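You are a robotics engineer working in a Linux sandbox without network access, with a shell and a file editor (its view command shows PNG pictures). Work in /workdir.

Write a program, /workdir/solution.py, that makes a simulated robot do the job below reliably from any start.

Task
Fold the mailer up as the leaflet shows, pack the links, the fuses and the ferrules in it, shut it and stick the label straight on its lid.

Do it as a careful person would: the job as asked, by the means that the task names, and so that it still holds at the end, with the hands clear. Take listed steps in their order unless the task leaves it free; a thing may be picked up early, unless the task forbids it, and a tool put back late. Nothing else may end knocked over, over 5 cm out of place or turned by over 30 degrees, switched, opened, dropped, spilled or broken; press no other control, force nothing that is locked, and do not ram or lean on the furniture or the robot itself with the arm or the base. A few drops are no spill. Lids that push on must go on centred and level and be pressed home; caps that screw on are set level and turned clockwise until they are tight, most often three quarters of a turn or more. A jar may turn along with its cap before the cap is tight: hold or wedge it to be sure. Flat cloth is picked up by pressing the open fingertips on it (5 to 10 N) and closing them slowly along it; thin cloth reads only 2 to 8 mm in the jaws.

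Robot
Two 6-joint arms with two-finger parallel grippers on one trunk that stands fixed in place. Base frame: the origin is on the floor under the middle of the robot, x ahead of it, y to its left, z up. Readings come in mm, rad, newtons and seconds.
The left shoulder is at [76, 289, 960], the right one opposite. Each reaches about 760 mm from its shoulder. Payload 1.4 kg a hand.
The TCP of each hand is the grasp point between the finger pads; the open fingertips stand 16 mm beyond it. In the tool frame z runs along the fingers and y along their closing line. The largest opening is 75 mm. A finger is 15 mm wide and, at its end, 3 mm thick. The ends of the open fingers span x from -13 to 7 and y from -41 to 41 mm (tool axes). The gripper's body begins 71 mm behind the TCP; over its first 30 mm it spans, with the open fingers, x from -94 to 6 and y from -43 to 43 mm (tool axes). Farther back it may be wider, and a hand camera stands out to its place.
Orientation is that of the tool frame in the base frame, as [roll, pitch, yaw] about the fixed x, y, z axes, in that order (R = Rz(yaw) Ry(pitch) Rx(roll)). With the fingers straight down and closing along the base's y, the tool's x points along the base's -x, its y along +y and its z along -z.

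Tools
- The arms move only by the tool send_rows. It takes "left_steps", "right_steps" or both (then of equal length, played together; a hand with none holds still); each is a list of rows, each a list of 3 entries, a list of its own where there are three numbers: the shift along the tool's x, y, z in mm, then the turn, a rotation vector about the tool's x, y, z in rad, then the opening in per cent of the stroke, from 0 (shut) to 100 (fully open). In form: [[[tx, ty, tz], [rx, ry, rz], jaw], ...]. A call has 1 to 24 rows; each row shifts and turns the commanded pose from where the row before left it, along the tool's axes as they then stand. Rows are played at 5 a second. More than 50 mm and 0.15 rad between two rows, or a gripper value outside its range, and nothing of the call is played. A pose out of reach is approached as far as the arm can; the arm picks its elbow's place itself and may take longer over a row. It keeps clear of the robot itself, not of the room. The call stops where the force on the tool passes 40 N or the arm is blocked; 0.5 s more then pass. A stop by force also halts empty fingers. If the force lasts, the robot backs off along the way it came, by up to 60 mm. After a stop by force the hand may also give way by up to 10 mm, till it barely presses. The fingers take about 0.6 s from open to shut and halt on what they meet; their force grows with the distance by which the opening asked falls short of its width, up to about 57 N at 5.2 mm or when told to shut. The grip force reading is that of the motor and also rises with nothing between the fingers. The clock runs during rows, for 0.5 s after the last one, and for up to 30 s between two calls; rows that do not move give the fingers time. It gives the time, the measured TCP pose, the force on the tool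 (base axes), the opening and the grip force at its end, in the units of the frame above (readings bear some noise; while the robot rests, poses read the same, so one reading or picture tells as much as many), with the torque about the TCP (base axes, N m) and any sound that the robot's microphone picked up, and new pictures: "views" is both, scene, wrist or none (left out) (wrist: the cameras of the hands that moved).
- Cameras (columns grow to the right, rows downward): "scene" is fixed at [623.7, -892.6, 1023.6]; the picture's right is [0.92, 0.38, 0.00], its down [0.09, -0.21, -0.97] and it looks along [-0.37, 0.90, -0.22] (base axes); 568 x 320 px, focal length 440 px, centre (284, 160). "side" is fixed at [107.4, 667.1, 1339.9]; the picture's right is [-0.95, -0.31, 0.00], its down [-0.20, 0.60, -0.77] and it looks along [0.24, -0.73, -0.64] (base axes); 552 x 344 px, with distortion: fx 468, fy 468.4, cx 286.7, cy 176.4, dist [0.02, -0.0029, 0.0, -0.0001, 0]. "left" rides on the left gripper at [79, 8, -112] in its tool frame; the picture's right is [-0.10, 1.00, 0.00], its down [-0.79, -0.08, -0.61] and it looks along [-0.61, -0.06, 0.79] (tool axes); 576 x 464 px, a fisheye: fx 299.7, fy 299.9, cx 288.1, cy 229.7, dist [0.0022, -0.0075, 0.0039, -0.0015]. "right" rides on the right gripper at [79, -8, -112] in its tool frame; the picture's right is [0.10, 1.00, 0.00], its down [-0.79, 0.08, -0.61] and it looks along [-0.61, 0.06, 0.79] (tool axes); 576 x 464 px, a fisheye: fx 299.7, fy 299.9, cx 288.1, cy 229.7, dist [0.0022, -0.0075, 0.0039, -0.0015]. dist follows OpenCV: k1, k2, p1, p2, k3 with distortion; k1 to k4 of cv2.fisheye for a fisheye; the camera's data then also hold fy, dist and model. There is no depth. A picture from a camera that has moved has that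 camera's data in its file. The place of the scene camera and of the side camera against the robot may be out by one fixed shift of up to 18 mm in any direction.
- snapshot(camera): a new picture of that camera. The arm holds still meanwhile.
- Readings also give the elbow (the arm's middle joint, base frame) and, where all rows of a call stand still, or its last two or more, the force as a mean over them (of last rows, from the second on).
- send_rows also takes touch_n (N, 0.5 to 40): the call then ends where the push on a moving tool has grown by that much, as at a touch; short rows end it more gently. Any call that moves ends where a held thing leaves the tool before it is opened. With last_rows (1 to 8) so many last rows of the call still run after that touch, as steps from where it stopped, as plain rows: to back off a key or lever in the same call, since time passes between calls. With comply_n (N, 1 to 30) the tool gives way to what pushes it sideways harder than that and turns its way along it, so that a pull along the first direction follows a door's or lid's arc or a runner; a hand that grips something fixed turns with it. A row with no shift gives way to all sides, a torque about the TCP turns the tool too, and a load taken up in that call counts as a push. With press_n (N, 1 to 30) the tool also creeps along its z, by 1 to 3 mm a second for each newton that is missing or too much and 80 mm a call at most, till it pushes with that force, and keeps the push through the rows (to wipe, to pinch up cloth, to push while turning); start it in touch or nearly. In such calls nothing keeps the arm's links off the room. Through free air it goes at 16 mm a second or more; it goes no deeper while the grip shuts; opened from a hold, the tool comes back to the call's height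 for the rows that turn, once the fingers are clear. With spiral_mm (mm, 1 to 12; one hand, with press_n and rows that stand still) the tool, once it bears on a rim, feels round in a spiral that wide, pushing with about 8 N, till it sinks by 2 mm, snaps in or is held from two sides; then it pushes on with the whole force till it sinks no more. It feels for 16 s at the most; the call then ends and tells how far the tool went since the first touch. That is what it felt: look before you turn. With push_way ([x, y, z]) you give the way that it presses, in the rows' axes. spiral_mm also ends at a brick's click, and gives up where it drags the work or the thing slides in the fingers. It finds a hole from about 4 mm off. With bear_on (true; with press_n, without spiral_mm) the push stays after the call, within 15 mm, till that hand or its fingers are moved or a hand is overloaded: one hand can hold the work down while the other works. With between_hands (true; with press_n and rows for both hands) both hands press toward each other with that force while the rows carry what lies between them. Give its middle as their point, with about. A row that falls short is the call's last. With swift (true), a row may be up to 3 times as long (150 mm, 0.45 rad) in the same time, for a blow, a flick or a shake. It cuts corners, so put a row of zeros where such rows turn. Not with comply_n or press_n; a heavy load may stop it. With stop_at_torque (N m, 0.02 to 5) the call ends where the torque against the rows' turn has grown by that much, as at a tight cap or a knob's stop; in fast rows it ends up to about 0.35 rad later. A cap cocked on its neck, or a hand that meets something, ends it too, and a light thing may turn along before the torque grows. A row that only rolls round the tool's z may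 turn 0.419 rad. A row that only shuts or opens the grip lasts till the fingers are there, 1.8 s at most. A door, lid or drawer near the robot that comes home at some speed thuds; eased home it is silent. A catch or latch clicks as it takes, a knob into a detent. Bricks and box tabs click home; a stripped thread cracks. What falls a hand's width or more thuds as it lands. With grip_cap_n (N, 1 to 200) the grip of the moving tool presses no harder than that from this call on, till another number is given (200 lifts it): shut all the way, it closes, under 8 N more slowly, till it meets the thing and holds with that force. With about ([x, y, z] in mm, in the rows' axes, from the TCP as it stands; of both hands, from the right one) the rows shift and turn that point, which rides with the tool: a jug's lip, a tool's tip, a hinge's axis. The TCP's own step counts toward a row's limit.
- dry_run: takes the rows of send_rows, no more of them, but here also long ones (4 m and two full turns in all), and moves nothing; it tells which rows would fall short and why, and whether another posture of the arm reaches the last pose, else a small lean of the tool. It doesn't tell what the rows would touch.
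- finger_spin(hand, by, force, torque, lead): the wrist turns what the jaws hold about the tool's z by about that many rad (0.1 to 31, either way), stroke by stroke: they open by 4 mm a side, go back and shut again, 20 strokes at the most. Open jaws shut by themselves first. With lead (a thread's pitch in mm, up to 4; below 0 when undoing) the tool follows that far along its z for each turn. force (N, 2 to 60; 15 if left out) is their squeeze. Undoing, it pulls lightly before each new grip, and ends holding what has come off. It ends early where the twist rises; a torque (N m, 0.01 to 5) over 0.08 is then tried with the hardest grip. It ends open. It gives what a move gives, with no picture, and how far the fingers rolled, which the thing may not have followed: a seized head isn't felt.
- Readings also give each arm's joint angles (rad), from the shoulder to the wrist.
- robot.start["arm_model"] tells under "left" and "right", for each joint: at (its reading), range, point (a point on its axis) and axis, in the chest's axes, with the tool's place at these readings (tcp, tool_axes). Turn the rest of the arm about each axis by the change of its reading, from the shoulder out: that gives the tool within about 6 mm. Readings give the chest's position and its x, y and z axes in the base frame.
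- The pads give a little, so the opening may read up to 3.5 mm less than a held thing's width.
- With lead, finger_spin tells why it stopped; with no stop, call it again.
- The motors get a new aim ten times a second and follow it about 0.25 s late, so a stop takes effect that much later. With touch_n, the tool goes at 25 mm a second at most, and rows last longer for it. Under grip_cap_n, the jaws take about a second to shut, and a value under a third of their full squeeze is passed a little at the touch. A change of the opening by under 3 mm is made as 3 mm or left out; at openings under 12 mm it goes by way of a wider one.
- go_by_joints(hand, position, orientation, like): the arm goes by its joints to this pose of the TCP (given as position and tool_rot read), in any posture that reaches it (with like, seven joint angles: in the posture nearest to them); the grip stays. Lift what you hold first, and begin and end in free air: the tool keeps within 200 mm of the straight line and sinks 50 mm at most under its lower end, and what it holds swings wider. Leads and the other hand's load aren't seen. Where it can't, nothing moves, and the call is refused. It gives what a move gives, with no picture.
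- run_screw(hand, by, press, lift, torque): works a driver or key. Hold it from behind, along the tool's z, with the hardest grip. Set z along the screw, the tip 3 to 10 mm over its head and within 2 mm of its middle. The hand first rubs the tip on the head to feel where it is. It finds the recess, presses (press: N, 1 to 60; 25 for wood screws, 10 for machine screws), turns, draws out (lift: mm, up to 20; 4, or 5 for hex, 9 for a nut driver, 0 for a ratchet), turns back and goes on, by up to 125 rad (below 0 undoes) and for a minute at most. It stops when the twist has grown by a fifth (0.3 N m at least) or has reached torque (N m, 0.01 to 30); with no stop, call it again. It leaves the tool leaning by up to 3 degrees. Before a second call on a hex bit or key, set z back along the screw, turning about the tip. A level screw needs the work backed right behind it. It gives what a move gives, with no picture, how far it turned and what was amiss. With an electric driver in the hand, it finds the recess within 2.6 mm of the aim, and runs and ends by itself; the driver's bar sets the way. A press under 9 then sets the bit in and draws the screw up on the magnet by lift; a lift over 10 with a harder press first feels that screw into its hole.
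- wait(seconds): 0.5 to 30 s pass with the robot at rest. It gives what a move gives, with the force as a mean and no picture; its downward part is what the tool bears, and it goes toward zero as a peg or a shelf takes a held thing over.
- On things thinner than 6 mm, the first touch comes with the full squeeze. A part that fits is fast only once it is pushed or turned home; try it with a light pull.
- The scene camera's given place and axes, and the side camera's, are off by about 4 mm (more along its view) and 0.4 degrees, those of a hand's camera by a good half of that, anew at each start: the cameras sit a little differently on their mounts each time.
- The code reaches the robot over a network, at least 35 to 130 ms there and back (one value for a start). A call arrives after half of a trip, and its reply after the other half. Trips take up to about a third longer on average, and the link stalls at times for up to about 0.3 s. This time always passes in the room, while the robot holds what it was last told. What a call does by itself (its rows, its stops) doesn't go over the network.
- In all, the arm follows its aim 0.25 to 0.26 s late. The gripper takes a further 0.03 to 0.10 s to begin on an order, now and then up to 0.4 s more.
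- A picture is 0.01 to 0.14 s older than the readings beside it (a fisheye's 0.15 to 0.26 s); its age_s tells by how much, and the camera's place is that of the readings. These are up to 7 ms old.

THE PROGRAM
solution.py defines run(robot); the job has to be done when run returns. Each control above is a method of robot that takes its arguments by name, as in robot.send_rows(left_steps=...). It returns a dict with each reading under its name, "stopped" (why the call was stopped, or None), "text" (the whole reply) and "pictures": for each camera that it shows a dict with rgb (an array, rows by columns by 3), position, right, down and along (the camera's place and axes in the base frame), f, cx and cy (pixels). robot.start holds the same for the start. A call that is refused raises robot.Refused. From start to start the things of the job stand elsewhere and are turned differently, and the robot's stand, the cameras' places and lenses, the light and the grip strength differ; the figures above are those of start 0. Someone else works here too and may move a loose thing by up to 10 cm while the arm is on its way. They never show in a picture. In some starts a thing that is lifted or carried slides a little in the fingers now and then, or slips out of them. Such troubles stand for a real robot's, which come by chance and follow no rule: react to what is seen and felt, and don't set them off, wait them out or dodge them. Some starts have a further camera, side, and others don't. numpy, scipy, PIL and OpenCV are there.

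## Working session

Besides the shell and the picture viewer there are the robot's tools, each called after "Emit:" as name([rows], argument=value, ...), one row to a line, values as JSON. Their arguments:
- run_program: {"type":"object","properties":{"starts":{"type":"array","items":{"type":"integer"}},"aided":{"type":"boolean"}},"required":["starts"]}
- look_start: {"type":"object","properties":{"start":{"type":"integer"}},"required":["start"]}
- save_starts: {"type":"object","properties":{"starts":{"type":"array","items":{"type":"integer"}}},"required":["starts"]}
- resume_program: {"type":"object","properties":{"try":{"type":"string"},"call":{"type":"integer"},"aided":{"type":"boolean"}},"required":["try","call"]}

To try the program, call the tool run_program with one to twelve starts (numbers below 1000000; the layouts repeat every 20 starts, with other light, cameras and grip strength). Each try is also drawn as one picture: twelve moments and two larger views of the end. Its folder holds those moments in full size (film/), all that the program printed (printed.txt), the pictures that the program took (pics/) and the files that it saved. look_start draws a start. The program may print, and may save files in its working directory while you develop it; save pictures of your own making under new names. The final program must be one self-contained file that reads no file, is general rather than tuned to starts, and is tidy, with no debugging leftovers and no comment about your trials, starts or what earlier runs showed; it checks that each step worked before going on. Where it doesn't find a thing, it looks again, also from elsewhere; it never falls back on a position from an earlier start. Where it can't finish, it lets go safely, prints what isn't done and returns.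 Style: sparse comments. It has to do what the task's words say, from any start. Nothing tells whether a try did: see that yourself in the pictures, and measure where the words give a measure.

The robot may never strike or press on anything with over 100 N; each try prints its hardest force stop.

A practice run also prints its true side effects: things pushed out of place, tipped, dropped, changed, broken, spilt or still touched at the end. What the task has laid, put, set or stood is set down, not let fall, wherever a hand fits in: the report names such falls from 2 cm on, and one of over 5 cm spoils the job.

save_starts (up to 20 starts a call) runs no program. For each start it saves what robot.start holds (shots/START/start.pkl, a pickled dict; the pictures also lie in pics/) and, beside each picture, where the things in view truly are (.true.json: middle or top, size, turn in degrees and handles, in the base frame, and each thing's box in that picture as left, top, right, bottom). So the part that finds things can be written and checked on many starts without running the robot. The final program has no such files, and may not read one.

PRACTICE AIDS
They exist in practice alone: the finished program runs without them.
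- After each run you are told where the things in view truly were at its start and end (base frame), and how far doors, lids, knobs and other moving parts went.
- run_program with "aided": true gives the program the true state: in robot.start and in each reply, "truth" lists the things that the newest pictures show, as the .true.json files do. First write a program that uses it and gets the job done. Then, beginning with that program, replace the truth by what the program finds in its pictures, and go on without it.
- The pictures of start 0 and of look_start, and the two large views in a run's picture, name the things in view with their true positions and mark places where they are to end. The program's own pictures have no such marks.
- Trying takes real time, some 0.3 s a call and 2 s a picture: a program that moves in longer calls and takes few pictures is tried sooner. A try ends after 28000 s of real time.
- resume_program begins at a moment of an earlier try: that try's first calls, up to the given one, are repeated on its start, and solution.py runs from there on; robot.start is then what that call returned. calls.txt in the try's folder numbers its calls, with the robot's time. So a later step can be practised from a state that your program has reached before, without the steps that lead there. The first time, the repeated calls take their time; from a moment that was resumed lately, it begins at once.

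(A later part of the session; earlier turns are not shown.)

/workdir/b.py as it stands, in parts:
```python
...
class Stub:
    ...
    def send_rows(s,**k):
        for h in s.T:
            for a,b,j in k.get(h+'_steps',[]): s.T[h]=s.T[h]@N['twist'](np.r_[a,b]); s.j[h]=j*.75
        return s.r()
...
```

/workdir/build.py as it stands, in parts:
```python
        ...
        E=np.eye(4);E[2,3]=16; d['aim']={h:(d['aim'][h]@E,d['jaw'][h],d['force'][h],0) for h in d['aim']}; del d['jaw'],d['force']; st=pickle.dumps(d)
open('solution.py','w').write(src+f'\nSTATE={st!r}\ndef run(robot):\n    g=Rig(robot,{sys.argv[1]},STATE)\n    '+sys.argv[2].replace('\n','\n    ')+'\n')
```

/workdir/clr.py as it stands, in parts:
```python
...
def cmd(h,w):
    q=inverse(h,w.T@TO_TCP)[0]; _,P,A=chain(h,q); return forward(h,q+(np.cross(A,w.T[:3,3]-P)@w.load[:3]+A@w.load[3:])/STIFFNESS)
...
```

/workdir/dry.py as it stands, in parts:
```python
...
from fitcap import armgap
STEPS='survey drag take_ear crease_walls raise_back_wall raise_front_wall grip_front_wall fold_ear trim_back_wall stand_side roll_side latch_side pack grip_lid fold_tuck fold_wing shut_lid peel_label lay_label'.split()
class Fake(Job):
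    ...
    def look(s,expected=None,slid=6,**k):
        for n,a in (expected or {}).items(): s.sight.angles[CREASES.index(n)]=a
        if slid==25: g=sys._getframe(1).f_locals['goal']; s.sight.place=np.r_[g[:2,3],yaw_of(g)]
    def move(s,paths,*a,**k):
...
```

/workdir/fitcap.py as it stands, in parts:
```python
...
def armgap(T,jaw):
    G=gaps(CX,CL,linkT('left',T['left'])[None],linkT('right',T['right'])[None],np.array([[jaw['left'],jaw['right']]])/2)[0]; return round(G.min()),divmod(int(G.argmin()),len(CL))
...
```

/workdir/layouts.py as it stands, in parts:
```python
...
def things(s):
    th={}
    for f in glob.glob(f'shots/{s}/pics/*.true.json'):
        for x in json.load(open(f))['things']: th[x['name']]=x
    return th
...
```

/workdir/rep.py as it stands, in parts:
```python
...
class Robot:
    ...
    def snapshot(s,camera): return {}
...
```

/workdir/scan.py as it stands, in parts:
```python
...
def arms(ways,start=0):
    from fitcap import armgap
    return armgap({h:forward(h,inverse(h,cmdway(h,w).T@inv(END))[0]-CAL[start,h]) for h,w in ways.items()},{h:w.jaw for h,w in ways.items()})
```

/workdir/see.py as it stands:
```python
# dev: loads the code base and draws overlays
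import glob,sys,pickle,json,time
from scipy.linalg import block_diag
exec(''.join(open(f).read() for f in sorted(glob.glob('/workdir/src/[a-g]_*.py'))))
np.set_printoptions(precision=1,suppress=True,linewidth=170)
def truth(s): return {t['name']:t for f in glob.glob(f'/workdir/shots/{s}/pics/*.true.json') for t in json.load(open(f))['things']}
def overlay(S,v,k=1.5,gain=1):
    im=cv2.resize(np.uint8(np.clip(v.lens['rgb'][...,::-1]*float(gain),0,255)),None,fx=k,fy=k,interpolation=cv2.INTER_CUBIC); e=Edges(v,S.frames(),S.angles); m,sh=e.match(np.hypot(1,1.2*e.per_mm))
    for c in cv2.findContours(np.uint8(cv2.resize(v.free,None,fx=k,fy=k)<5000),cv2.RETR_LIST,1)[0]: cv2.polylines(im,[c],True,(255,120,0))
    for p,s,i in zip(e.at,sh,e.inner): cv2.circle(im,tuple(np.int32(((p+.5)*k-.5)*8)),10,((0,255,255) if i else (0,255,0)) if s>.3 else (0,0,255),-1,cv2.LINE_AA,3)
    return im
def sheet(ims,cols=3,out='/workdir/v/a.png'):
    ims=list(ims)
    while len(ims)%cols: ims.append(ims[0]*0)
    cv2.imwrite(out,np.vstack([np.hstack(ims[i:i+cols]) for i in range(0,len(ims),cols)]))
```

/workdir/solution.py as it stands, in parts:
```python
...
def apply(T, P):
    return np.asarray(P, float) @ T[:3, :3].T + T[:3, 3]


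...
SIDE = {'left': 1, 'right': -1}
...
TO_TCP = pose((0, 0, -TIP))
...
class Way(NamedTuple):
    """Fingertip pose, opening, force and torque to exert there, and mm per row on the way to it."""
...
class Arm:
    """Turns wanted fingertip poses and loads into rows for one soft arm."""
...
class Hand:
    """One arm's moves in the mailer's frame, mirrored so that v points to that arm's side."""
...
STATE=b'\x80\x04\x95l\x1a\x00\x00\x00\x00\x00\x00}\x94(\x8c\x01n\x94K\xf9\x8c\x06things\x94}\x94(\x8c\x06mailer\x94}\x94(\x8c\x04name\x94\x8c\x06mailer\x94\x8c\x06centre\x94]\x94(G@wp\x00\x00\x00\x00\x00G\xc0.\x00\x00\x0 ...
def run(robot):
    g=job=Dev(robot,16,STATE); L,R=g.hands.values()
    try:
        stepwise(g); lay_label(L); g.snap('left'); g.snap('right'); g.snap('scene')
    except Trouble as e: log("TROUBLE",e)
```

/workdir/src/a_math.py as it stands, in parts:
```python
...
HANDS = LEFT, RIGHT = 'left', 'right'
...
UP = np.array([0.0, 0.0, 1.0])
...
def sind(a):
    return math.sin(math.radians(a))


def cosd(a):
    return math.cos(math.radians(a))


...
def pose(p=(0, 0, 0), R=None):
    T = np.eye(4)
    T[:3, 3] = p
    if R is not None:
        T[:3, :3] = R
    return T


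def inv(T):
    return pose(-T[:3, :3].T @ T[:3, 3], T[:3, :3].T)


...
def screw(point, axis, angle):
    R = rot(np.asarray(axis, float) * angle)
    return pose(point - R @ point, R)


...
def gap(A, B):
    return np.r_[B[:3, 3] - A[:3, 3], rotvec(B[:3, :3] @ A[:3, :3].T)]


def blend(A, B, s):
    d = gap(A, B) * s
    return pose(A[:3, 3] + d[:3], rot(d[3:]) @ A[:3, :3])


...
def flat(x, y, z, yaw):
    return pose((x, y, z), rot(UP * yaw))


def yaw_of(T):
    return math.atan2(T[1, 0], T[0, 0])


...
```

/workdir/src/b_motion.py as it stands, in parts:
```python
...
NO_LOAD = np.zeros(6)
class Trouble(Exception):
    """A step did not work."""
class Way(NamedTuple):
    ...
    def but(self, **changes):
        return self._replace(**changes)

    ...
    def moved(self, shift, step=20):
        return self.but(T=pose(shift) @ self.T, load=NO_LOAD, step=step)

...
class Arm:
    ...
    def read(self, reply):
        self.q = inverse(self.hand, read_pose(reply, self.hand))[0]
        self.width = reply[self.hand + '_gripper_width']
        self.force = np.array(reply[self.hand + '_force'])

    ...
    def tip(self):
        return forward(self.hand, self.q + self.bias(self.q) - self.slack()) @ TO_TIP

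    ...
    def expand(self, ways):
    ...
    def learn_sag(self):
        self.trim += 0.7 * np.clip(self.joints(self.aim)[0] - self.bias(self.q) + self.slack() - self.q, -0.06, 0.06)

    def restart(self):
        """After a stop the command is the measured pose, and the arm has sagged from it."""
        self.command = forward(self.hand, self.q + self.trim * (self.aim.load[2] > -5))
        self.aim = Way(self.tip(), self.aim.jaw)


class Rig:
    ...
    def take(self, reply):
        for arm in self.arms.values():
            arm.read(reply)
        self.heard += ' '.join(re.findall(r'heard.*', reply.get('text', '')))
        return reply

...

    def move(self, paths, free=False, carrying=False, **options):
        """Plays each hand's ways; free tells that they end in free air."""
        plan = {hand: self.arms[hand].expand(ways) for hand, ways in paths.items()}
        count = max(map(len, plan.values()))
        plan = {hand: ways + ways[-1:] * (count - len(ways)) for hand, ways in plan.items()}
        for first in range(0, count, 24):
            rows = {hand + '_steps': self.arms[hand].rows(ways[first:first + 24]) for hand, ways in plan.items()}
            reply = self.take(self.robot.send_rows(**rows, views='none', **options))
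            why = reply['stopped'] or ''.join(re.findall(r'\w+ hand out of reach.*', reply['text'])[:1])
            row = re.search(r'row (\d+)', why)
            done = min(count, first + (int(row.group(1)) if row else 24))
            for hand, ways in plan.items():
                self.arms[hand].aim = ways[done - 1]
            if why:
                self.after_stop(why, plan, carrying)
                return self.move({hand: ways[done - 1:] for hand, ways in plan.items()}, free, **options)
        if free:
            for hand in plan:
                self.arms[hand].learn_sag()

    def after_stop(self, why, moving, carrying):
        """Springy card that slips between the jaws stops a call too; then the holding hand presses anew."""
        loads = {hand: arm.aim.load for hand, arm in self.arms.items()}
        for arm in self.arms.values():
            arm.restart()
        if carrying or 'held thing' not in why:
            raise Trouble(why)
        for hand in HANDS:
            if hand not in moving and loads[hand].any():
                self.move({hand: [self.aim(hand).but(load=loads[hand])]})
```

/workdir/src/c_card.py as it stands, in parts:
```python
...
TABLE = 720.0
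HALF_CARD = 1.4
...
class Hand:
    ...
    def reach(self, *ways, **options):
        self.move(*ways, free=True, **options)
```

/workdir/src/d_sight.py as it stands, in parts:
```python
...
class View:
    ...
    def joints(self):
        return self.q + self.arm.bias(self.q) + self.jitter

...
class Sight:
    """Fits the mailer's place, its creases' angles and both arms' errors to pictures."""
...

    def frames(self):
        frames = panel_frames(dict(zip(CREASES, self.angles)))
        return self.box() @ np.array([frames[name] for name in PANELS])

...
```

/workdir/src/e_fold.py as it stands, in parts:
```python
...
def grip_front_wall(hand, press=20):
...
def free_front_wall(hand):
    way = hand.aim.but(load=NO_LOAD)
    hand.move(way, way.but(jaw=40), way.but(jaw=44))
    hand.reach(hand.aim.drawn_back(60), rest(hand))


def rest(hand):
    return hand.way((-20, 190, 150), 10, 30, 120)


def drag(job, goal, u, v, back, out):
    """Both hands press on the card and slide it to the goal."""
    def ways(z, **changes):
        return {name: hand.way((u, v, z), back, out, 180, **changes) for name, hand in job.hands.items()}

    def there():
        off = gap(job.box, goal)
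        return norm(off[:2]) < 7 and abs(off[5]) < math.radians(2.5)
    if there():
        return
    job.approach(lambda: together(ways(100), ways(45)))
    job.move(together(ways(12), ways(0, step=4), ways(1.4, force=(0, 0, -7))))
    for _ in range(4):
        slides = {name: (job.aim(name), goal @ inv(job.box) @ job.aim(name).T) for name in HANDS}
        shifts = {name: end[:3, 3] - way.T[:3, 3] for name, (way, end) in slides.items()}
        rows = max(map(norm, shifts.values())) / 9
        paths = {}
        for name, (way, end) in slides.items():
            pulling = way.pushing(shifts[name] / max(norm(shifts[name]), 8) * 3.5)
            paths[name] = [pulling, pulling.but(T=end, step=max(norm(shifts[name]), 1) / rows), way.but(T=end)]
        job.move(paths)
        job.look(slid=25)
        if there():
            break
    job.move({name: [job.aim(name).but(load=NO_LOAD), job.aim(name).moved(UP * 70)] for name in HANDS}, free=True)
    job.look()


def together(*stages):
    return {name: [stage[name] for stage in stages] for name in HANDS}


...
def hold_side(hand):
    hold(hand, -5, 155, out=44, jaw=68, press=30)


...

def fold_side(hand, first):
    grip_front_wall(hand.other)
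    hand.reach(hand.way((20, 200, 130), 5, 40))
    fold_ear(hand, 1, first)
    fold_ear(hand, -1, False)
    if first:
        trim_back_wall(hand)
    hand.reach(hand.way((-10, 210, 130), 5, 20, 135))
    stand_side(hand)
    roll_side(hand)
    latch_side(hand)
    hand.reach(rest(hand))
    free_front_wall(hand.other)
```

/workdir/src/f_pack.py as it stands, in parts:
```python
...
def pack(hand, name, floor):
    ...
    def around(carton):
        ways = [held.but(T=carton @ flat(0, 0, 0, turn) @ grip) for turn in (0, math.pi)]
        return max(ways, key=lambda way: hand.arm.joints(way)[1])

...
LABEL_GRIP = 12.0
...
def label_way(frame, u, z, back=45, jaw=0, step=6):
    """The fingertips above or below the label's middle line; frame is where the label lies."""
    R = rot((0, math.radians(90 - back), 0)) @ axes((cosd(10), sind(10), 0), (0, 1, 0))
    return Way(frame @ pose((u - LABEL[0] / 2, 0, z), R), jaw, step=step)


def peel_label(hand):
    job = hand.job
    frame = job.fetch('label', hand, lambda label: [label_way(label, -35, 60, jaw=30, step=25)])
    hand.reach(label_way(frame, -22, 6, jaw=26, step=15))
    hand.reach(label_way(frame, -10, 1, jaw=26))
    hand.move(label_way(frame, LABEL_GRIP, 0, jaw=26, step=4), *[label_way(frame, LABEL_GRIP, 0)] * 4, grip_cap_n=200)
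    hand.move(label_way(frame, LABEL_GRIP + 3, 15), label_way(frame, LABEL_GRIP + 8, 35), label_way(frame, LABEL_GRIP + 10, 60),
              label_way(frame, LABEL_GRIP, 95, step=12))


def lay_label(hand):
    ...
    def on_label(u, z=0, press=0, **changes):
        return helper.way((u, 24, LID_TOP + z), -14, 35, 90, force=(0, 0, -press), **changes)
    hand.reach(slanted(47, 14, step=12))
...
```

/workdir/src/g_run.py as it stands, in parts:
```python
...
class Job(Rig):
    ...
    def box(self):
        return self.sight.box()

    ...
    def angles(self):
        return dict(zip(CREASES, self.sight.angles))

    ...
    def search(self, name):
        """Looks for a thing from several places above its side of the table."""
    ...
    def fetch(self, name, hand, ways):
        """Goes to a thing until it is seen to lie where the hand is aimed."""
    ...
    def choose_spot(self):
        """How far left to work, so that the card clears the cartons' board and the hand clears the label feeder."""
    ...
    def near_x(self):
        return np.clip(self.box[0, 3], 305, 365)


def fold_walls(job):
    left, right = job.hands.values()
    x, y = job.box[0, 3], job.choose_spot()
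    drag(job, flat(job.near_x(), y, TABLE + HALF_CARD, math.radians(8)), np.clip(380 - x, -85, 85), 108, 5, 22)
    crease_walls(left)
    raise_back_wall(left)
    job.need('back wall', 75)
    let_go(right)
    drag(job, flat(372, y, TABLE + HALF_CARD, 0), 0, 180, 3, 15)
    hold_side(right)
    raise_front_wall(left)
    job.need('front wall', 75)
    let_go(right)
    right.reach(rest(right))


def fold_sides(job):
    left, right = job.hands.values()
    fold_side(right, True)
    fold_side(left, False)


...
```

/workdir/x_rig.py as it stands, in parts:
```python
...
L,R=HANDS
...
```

```bash
cd /workdir && mkdir -p old && cp -r src old/src_100 && rm -rf runs/0[0-8]* && python3 - <<'E'
import re
def sub(f,a,b,n=1):
    s=open(f).read(); assert s.count(a)>=1,(f,a); open(f,'w').write(s.replace(a,b) if n==0 else s.replace(a,b,n))
s=open('src/b_motion.py').read()
s=s[:s.index('    def move(self, paths')]+'''    def move(self, paths, free=False, carrying=False, **options):
        """Plays each hand's ways; free tells that they end in free air."""
        plan = {hand: self.arms[hand].expand(ways) for hand, ways in paths.items()}
        count, done = max(map(len, plan.values())), 0
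        plan = {hand: ways + ways[-1:] * (count - len(ways)) for hand, ways in plan.items()}
        while done < count:
            rows = {hand + '_steps': self.arms[hand].rows(ways[done:done + 24]) for hand, ways in plan.items()}
            reply = self.take(self.robot.send_rows(**rows, views='none', **options))
            why = reply['stopped'] or ''.join(re.findall(r'\\w+ hand out of reach.*', reply['text'])[:1])
            row = re.search(r'row (\\d+)', why)
            done = min(count, done + (int(row.group(1)) if row else 24))
            for hand, ways in plan.items():
                self.arms[hand].aim = ways[done - 1]
            if why:
                self.after_stop(why, plan, carrying)
                done -= 'held thing' in why
                free &= done < count
        if free:
            for hand in plan:
                self.arms[hand].learn_sag()

    def after_stop(self, why, moving, carrying):
        """Work goes on after a row that fell a little short, or after springy card slipped between the jaws."""
        aims = {hand: arm.aim for hand, arm in self.arms.items()}
        for arm in self.arms.values():
            arm.restart()
        short = re.search(r'short by ([\\d.]+) mm', why)
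        if not (float(short.group(1)) < 25 if short else 'held thing' in why and not carrying):
            raise Trouble(why)
        for hand, aim in aims.items():
            if hand not in moving and aim.load.any():
                self.move({hand: [aim]})
'''
open('src/b_motion.py','w').write(s)

sub('src/e_fold.py','''def drag(job, goal, u, v, back, out):
    """Both hands press on the card and slide it to the goal."""
    def ways(z, **changes):
        return {name: hand.way((u, v, z), back, out, 180, **changes) for name, hand in job.hands.items()}

    def there():
        off = gap(job.box, goal)
        return norm(off[:2]) < 7 and abs(off[5]) < math.radians(2.5)
    if there():
        return
''','''def lies_at(job, goal):
    off = gap(job.box, goal)
    return norm(off[:2]) < 7 and abs(off[5]) < math.radians(2.5)


def drag(job, goal, us, v, back, out):
    """Both hands press on the card, each where it has most room, and slide it to the goal."""
    def ways(z, **changes):
        def amiss(way):
            return max(abs(T[0, 3] - 385) for T in (way.T, goal @ inv(job.box) @ way.T))
        return {name: min((hand.way((u, v, z), back, out, 180, **changes) for u in us), key=amiss) for name, hand in job.hands.items()}
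    if lies_at(job, goal):
        return
''')
sub('src/e_fold.py','        if there():\n','        if lies_at(job, goal):\n')
sub('src/e_fold.py','''def together(*stages):''','''def slide(hand, goal):
    """Moves the box by the wall that the hand holds."""
    job, load = hand.job, hand.aim.load
    for _ in range(3):
        if lies_at(job, goal):
            break
        way, shift = hand.aim.but(load=NO_LOAD), goal @ inv(job.box)
        hand.move(way, way.but(T=shift @ way.T, step=12))
        job.sight.put(goal)
        job.look(slid=15)
    hand.move(hand.aim.but(T=hand.arm.tip(), load=load))


def together(*stages):''')
sub('src/e_fold.py',"        job.move(paths)\n        job.look(slid=25)","        job.move(paths)\n        job.sight.put(blend(job.box, goal, 0.9))\n        job.look(slid=15)")
sub('src/e_fold.py','''def fold_side(hand, first):
    grip_front_wall(hand.other)
''','''def fold_side(hand, first):
''')
sub('src/e_fold.py','''    hand.reach(rest(hand))
    free_front_wall(hand.other)''','''    hand.reach(rest(hand))''')
sub('src/d_sight.py','''    def frames(self):''','''    def put(self, box):
        self.place = np.r_[box[:2, 3], yaw_of(box)]

    def frames(self):''')
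sub('src/g_run.py','''    drag(job, flat(job.near_x(), y, TABLE + HALF_CARD, math.radians(8)), np.clip(380 - x, -85, 85), 108, 5, 22)''','''    drag(job, on_table(job.near_x(), y, 8), (-85, -30, 30, 85, 175), 105, 5, 22)''')
sub('src/g_run.py',"    x, y = job.box[0, 3], job.choose_spot()","    y = job.choose_spot()")
sub('src/g_run.py',"drag(job, flat(372, y, TABLE + HALF_CARD, 0), 0, 180, 3, 15)","drag(job, on_table(378, y), (25,), 180, 0, 15)")
sub('src/g_run.py',"305, 365)","310, 365)")
sub('src/g_run.py','''    fold_side(right, True)
    fold_side(left, False)''','''    grip_front_wall(left)
    fold_side(right, True)
    free_front_wall(left)
    grip_front_wall(right)
    slide(right, on_table(378, min(job.box[1, 3], job.things['label'][1, 3] - 390)))
    fold_side(left, False)
    slide(right, on_table(385, 0))
    free_front_wall(right)''')
sub('src/g_run.py','def fold_walls(job):','''def on_table(x, y, turn=0):
    return flat(x, y, TABLE + HALF_CARD, math.radians(turn))


def fold_walls(job):''')
sub('src/f_pack.py','''    frame = job.fetch('label', hand, lambda label: [label_way(label, -35, 60, jaw=30, step=25)])
    hand.reach(label_way(frame, -22, 6, jaw=26, step=15))
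    hand.reach(label_way(frame, -10, 1, jaw=26))
    hand.move(label_way(frame, LABEL_GRIP, 0, jaw=26, step=4), *[label_way(frame, LABEL_GRIP, 0)] * 4, grip_cap_n=200)
    hand.move(label_way(frame, LABEL_GRIP + 3, 15), label_way(frame, LABEL_GRIP + 8, 35), label_way(frame, LABEL_GRIP + 10, 60),
              label_way(frame, LABEL_GRIP, 95, step=12))''','''
    def at(frame, u, z, **changes):
        room = [back for back in (45, 41, 37) if hand.arm.joints(label_way(frame, -30, 0, back))[1] > 0.08]
        return label_way(frame, u, z, max(room, default=33), **changes)
    frame = job.fetch('label', hand, lambda label: [at(label, -35, 60, jaw=30, step=25)])
    hand.reach(at(frame, -22, 6, jaw=26, step=15))
    hand.reach(at(frame, -10, 1, jaw=26))
    hand.move(at(frame, LABEL_GRIP, 0, jaw=26, step=4), *[at(frame, LABEL_GRIP, 0)] * 4, grip_cap_n=200)
    hand.move(*[at(frame, LABEL_GRIP + u, z) for u, z in ((3, 15), (8, 35), (10, 60))], at(frame, LABEL_GRIP, 95, step=12))''')
sub('dry.py',"        if slid==25: g=sys._getframe(1).f_locals['goal']; s.sight.place=np.r_[g[:2,3],yaw_of(g)]","        if slid==15: g=sys._getframe(1).f_locals['goal']; s.sight.put(g)")
sub('dry.py',"'survey drag ","'survey drag slide ")
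E
python3 dry.py
```

```text
seconds 635.4
drag Rslab 3 -5@3 -2@2 8@0
crease_walls Lslab 9 -1@0 -1@1 -1@3 -1@6 -1@8
raise_front_wall Lslab 20 3@0 3@1 3@2 3@3 3@4
fold_ear Rslab 20 7@0 7@1 7@2 7@3 7@4
fold_ear Rcarton 4 -1@19 0@6 3@3 7@0
stand_side Lfeeder 13 -2@6 0@0 0@2 0@5 1@1
fold_ear Lslab 20 7@0 7@1 7@2 7@3 7@4
pack arms 6 -43@15 -38@9 -34@2 -11@7 1@0
lay_label arms 20 -9@9 -6@0 -6@1 -6@2 -6@3
drag Lfeeder 4 -1@19 0@15 4@10 8@2
grip_lid Lfeeder 2 -5@15 4@2
fold_tuck Lfeeder 2 0@15 8@2
shut Lfeeder 2 0@15 8@2
free_lid Lfeeder 2 -4@15 4@2
drag Lslab 2 2@7 8@12
raise_back_wall Lfeeder 3 2@9 3@7 4@15
crease_walls Rcarton 1 -3@17
let_go Rcarton 1 -2@17
pack Rjoint 1 -63@17
```

```bash
cd /workdir && cat > ed.py <<'E'
def sub(f,a,b,n=1):
    f=next(iter(__import__('glob').glob(f'/workdir/src/{f}_*.py')),f) if len(f)==1 else f
    s=open(f).read(); assert s.count(a)>=1,(f,a); assert n==0 or s.count(a)==1,('many',f,a); open(f,'w').write(s.replace(a,b))
def cut(f,a,b,new):
    "replaces from a up to (not including) b"
    f=next(iter(__import__('glob').glob(f'/workdir/src/{f}_*.py')),f) if len(f)==1 else f
    s=open(f).read(); i=s.index(a); j=s.index(b,i+1) if b else len(s); open(f,'w').write(s[:i]+new+s[j:])
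E
python3 - <<'E'
from ed import *
sub('e','abs(T[0, 3] - 385)','abs(T[0, 3] - 400)')
sub('g','105, 5, 22)','105, 2, 22)')
sub('g',"[1, 3] - 390)","[1, 3] - 400)")
sub('g',"on_table(385, 0)","on_table(385, min(0, job.things['label'][1, 3] - 300))")
sub('g',"y - 325","y - 332")
sub('e','out=44, jaw=68','out=41, jaw=68')
sub('e','''        way, shift = hand.aim.but(load=NO_LOAD), goal @ inv(job.box)
        hand.move(way, way.but(T=shift @ way.T, step=12))
''','''        ways = {name: job.aim(name).but(load=NO_LOAD, step=12) for name in HANDS}
        job.move({name: [way, way.but(T=goal @ inv(job.box) @ way.T)] for name, way in ways.items()})
''')
sub('f','''        ways = [held.but(T=carton @ flat(0, 0, 0, turn) @ grip) for turn in (0, math.pi)]
        return max(ways, key=lambda way: hand.arm.joints(way)[1])''','''        ways = [held.but(T=screw(carton[:3, 3], (0, -1, 0), tilt) @ carton @ flat(0, 0, 0, turn) @ grip)
                for tilt in (0, 0.08, 0.16, 0.24) for turn in (0, math.pi)]
        return max(ways, key=lambda way: min(hand.arm.joints(way)[1], 0.04))''')
sub('f','-14, 35, 90, force','-20, 40, 90, force')
E
python3 dry.py
```

```text
seconds 639.2
crease_walls Lslab 9 -1@0 -1@1 -1@3 -1@6 -1@8
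raise_front_wall Lslab 20 3@0 3@1 3@2 3@3 3@4
fold_ear Rslab 20 7@0 7@1 7@2 7@3 7@4
fold_ear Rcarton 4 -1@19 0@6 3@3 7@0
fold_ear Lslab 20 7@0 7@1 7@2 7@3 7@4
lay_label arms 20 -7@9 -7@15 -6@0 -6@1 -6@2
drag Lfeeder 4 -5@19 0@10 0@15 8@2
drag Rslab 2 3@3 5@2
grip_lid Lfeeder 2 4@2 4@15
free_lid Lfeeder 2 4@2 4@15
raise_back_wall Lfeeder 3 4@9 6@7 6@15
crease_walls Rcarton 1 5@17
let_go Rcarton 1 6@17
pack Rjoint 1 -12@17
```

```bash
cd /workdir && cat > t.py <<'E'
from dry import *
g=Fake(0); g.sight.place=np.array([385,0,0.]); L,R=g.hands.values(); goal=g.box@pose((1,-20,72))
w=label_way(goal,75-63*cosd(7),63*sind(7),52)
for back in (-5,-14,-25,-35):
  o=[]
  for out in (20,35,50):
    for cam in (90,60,120,180):
      h=R.way((27,24,72),back,out,cam); o.append(f"{out}/{cam}:{armgap({LEFT:clr.cmd(LEFT,w),RIGHT:clr.cmd(RIGHT,h)},{LEFT:0,RIGHT:0})[0]:.0f}|{R.arm.joints(h)[1]:.1f}")
  print(back,*o)
g.worst={}
import fitcap
for a,kw in ((47,{}),(7,dict(back=52))): print(armgap({LEFT:label_way(goal,75-63*cosd(a),63*sind(a),**kw).T@TO_TCP,RIGHT:rest(R).T@TO_TCP},{LEFT:0,RIGHT:0}))
for u in (27,9,-9,-27): print(u,armgap({LEFT:rest(L).T@TO_TCP,RIGHT:R.way((u,24,72),-20,40,90).T@TO_TCP},{LEFT:0,RIGHT:0}))
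for k in (19,10,17): T=truth(k); print(k,{n:(np.round(T[n]['centre'][:2]),round(T[n]['yaw'])) for n in ('mailer','label','links','fuses','ferrules')},Fake(k).choose_spot())
E
./r t.py
```

```text
-5 20/90:34|0.7 20/60:9|0.6 20/120:34|0.7 20/180:38|0.7 35/90:31|1.0 35/60:17|0.5 35/120:38|0.9 35/180:22|0.9 50/90:30|0.7 50/60:2|0.4 50/120:40|0.7 50/180:-2|0.7
-14 20/90:37|0.5 20/60:29|0.6 20/120:39|0.4 20/180:37|0.4 35/90:38|0.7 35/60:27|0.5 35/120:40|0.7 35/180:27|0.7 50/90:39|0.7 50/60:7|0.3 50/120:41|0.7 50/180:6|0.7
-25 20/90:39|0.1 20/60:37|0.2 20/120:18|-0.1 20/180:21|-0.1 35/90:40|0.4 35/60:38|0.4 35/120:42|0.3 35/180:35|0.3 50/90:41|0.6 50/60:27|0.3 50/120:41|0.6 50/180:22|0.6
-35 20/90:14|-0.5 20/60:17|-0.3 20/120:12|-0.6 20/180:16|-0.7 35/90:42|-0.1 35/60:39|0.1 35/120:21|-0.2 35/180:24|-0.2 50/90:42|0.3 50/60:39|0.3 50/120:40|0.3 50/180:34|0.2
(9, (3, 8))
(27, (3, 8))
27 (143, (7, 7))
9 (138, (7, 7))
-9 (136, (7, 7))
-27 (136, (7, 7))
19 {'mailer': (array([256.,  53.]), -61), 'label': (array([385., 390.]), -89), 'links': (array([ 487., -166.]), -3), 'fuses': (array([ 483., -244.]), -3), 'ferrules': (array([ 480., -322.]), -3)} 0
10 {'mailer': (array([333.,  52.]), -58), 'label': (array([377., 363.]), -90), 'links': (array([ 489., -227.]), 0), 'fuses': (array([ 489., -305.]), 0), 'ferrules': (array([ 488., -383.]), 0)} 0
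17 {'mailer': (array([381., 100.]), -63), 'label': (array([446., 469.]), -91), 'links': (array([ 594., -335.]), -93), 'fuses': (array([ 517., -331.]), -93), 'ferrules': (array([ 439., -327.]), -93)} 0
```

```bash
cd /workdir && python3 - <<'E'
from ed import *
sub('f','-20, 40, 90, force','-14, 35, 90, force')
sub('g','105, 2, 22)','105, 2, 14)')
sub('g','''    right.reach(rest(right))
    peel_label''','''    right.reach(right.way((30, 215, 160), 0, 35, 120))
    peel_label''')
E
cat > t.py <<'E'
from dry import *
g=Fake(17); g.sight.place=np.array([385,0,0.]); L,R=g.hands.values()
held=R.way((8,0,4.9),33,0,180,66); grip=inv(g.box@pose((5,0,9.4)))@held.T; c=g.things['links']
for tilt in (0,.08,.16,.24):
  for turn in (0,math.pi):
    w=held.but(T=screw(c[:3,3],(0,-1,0),tilt)@c@flat(0,0,0,turn)@grip); print(tilt,round(turn),*[(np.degrees(q).round(),round(m,2)) for q,m in (R.arm.joints(w),R.arm.joints(w.moved(UP*85)))])
E
./r t.py; python3 dry.py
```

```text
0 0 (array([-10.,  87.,  14.,  83.,  57., -98.]), np.float64(-0.21)) (array([-10.,  78.,  14.,  92.,  57., -98.]), np.float64(-0.37))
0 3 (array([  3.,  87.,  14.,  82., 123.,  97.]), np.float64(-0.16)) (array([  3.,  78.,  14.,  92., 123.,  97.]), np.float64(-0.33))
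0.08 0 (array([-10.,  77.,  36.,  68.,  56., -99.]), np.float64(0.09)) (array([-10.,  78.,  14.,  88.,  56., -99.]), np.float64(-0.08))
0.08 3 (array([  3.,  75.,  40.,  65., 123.,  97.]), np.float64(0.14)) (array([  3.,  73.,  24.,  82., 123.,  97.]), np.float64(-0.03))
0.16 0 (array([-11.,  69.,  52.,  55.,  56., -99.]), np.float64(0.33)) (array([-11.,  63.,  44.,  69.,  56., -99.]), np.float64(0.21))
0.16 3 (array([  3.,  67.,  55.,  52., 123.,  97.]), np.float64(0.37)) (array([  3.,  61.,  47.,  66., 123.,  97.]), np.float64(0.27))
0.24 0 (array([-11.,  64.,  63.,  44.,  55., -99.]), np.float64(0.33)) (array([-11.,  56.,  58.,  58.,  55., -99.]), np.float64(0.33))
0.24 3 (array([  3.,  62.,  66.,  42., 123.,  97.]), np.float64(0.37)) (array([  3.,  55.,  60.,  55., 123.,  97.]), np.float64(0.37))
seconds 639.6
crease_walls Lslab 9 -1@0 -1@1 -1@3 -1@6 -1@8
raise_front_wall Lslab 20 3@0 3@1 3@2 3@3 3@4
fold_ear Rslab 20 7@0 7@1 7@2 7@3 7@4
fold_ear Rcarton 4 -1@19 0@6 3@3 7@0
fold_ear Lslab 20 7@0 7@1 7@2 7@3 7@4
drag Lfeeder 3 5@19 8@2 8@15
grip_lid Lfeeder 2 4@2 4@15
free_lid Lfeeder 2 4@2 4@15
raise_back_wall Lfeeder 3 4@9 6@7 6@15
crease_walls Rcarton 1 5@17
let_go Rcarton 1 6@17
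pack Rjoint 1 -12@17
```

```bash
cd /workdir && python3 - <<'E'
from ed import *
sub('f','min(hand.arm.joints(way)[1], 0.04)','min(hand.arm.joints(way.moved(UP * 85))[1], 0.08)')
E
cat > x_dev.py <<'E'

import pickle, time, sys, copy
np.set_printoptions(precision=1,suppress=True,linewidth=170)
LOG=open('log.txt','w')
def log(*a): print(*a,file=LOG,flush=True)
def short(n): return n.replace('left ','L').replace('right ','R').replace(' wall','').replace('wall ','').replace(' ear','E').replace('lid ','').replace(' flap','')
I=lambda v:','.join(str(int(round(x))) for x in v)
def plain(job):
    d={k:v for k,v in vars(job).items() if k not in ('robot','arms','hands','sight','states','looks')}
    return pickle.dumps((d,{h:{**vars(a),'aim':tuple(a.aim)} for h,a in job.arms.items()},{k:v for k,v in vars(job.sight).items() if k not in('arms','doubt','seen')}))
def unplain(cls,state,robot=None):
    d,A,S=pickle.loads(state); s=cls.__new__(cls); vars(s).update(d); s.robot=robot; s.arms={}; s.states={}; s.looks=[]
    for h,v in A.items(): a=s.arms[h]=Arm.__new__(Arm); vars(a).update(v); a.aim=Way(*a.aim)
    s.hands={h:Hand(s,h) for h in HANDS}; s.sight=Sight(s.arms.values()); vars(s.sight).update(S); return s
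class Tap:
    "counts calls, keeps truth"
    def __init__(s,robot): s.r=robot; s.start=robot.start; s.Refused=robot.Refused; s.job=None
    def __getattr__(s,name):
        def f(**k):
            j=s.job
            if j.film and name=='send_rows': k['views']=j.film
            r=getattr(s.r,name)(**k); j.n+=1; j.clock=r.get('clock',0)
            for t in r.get('truth',[]): j.true[t['name']]=t; j.fresh[t['name']]=j.n
            for l in r.get('text','').split('\n'):
                if re.search('leant|heard|stopped in|out of reach',l): log('  !',j.n,re.sub('out of reach, approached as far as the arm can: row \d+|the arm would ','',l)[:110])
            return r
        return f
class Dev(Job):
    def __init__(s,robot):
        s.n=0; s.clock=0; s.true={t['name']:t for t in robot.start.get('truth',[])}; s.fresh={}; s.states={}; s.looks=[]; s.gauge=None; s.told={}; s.film=None; s.loud=0; s.fix=1; s.depth=0
        super().__init__(robot)
    def save(s): s.states[s.n]=plain(s)
    def dump(s): pickle.dump(s.states,open('states.pkl','wb')); pickle.dump(s.looks,open('looks.pkl','wb'))
    def move(s,paths,*a,**k):
        f=sys._getframe(1)
        while f.f_code.co_name in ('move','reach'): f=f.f_back
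        s.depth+=1
        try: super().move(paths,*a,**k)
        finally:
            s.depth-=1
            if not s.depth:
                s.save()
                if s.loud: log(' ',s.n,f.f_code.co_name,*[f"{h[0]} e{I(inv(s.box)[:3,:3]@gap(s.aim(h).T,s.arms[h].tip())[:3]*(1,SIDE[h],1))} F{I(s.arms[h].force)} w{s.arms[h].width:.0f}" for h in paths],s.changes() if s.film else '')
    def wait(s,t): super().wait(t); s.save()
    def true_box(s): m=s.true['mailer']; return flat(*m['centre'][:2],721.4,math.radians(m['yaw']+90))
    def true_angles(s): return np.array([s.true.get('mailer '+n,{}).get('now',0) for n in CREASES])
    def changes(s):
        txt=''
        if not s.true: return txt
        B=s.true_box(); d=np.r_[B[:2,3],math.degrees(yaw_of(B)),s.true['mailer']['tilt'] or 0]
        if abs(d-s.told.get('box',0)).max()>2.5: txt+=' box'+I(d); s.told['box']=d
        for n,a in zip(CREASES,s.true_angles()):
            if abs(a-s.told.get(n,0))>2.5: txt+=f' {short(n)}={a:.0f}'; s.told[n]=a
        for n in THINGS:
            t=s.true.get(n)
            if t:
                d=np.r_[t['centre'],t['yaw'],t['tilt'] or 0]
                if abs(d-s.told.setdefault(n,d)).max()>3: txt+=f' {n}@'+I(np.r_[apply(inv(B),t['centre']),t['yaw']-math.degrees(yaw_of(B)),d[4]]); s.told[n]=d
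        return txt
    def survey(s):
        super().survey(); s.save()
        if s.true:
            s.gauge=s.box@inv(s.true_box())
            log(s.n,'surveyed',s.changes(),'gauge',I(gap(s.true_box(),s.box)*(1,1,1,57,57,57)),*[n[0:2]+I((s.things[n][:3,3]-apply(s.gauge,s.true[n]['centre']))[:2]) for n in THINGS])
    def look(s,expected=None,**k):
        before,n,t=plain(s),s.n,time.process_time(); s.sight.margins={}
        try: super().look(expected,**k)
        finally:
            t=time.process_time()-t; txt=''; m=s.n
            if s.true:
                s.robot.snapshot(camera='scene'); A=s.true_angles(); B=s.gauge@s.true_box(); e=gap(B,s.box)[[0,1,5]]*(1,1,57.3)
                txt=s.changes()+' | e'+I(e); ok=np.array([s.fresh.get('mailer '+c,0)>n for c in CREASES])
                for c,name in enumerate(CREASES):
                    d=s.sight.angles[c]-A[c]; mg=s.sight.margins.get(name)
                    if mg is not None or (abs(d)>5 and ok[c]): txt+=f" {short(name)}{d:+.0f}"+(f'({mg:.0f})' if mg is not None else '')+('' if ok[c] else '?')
                    if abs(d)>6 and ok[c] and s.fix: s.sight.angles[c]=A[c]; txt+='!'
                if (norm(e[:2])>9 or abs(e[2])>4) and s.fix: s.sight.put(B); txt+=' PLACE!'
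                s.looks.append(dict(n=n,m=m,before=before,expected=expected,k=k,angles=A,fresh=ok,box=B,true=copy.deepcopy(s.true)))
            else: txt=' box'+I(s.sight.place*(1,1,57.3))+''.join(f' {short(c)}={s.angles[c]:.0f}({g:.0f})' for c,g in s.sight.margins.items())
            log(f' {m} look'+txt+(f' {t:.0f}s' if t>4 else '')); s.save()
def traced(f):
    def g(*a,**k):
        j=getattr(a[0],'job',a[0]); log(j.n,f.__name__,getattr(a[0],'name',' ')[0],*[x for x in a[1:3] if isinstance(x,(int,str))],f't={j.clock:.0f}'); j.save(); return f(*a,**k)
    return g
for name in 'drag slide crease_walls raise_back_wall raise_front_wall grip_front_wall fold_ear trim_back_wall stand_side roll_side latch_side pack grip_lid fold_tuck fold_wing shut_lid peel_label lay_label fold_sides pack_all shut stick_label'.split():
    if name in globals(): globals()[name]=traced(globals()[name])
def begin(robot):
    tap=Tap(robot); job=tap.job=unplain(Dev,STATE,tap) if STATE else Dev(tap); return job
E
cat > b.py <<'E'
import sys, pickle, glob, os
# b.py "code" [run call]
src=''.join(open(f).read() for f in sorted(glob.glob('src/[a-g]_*.py'))).replace('\ndef run(robot)','\ndef final(robot)')+open('x_dev.py').read()
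st=pickle.load(open(glob.glob(f'runs/{sys.argv[2]}*/states.pkl')[0],'rb'))[int(sys.argv[3])] if len(sys.argv)>2 else None
code=src+f'\nSTATE={st!r}\ndef run(robot):\n    g=job=begin(robot); L,R=g.hands.values()\n    try:\n        '+sys.argv[1].replace('\n','\n        ')+'\n        log(g.n,"END",g.clock)\n    except Trouble as e: log(g.n,"TROUBLE",str(e)[:150])\n    except Exception:\n        import traceback; log(traceback.format_exc()[-700:])\n    finally: g.dump()\n'
compile(code,'s','exec'); open('solution.py','w').write(code)
E
cat > lg.sh <<'E'
# lg.sh [n runs] [pattern]
for d in $(ls -d runs/* | tail -${1:-1}); do echo "== ${d#runs/}"; grep -E "${2:-.}" $d/log.txt | tr -s ' ' | cut -c1-${3:-190}; done
E
python3 b.py "g.survey(); fold_walls(g)"
```

```text
s:1560: SyntaxWarning: invalid escape sequence '\d'
```

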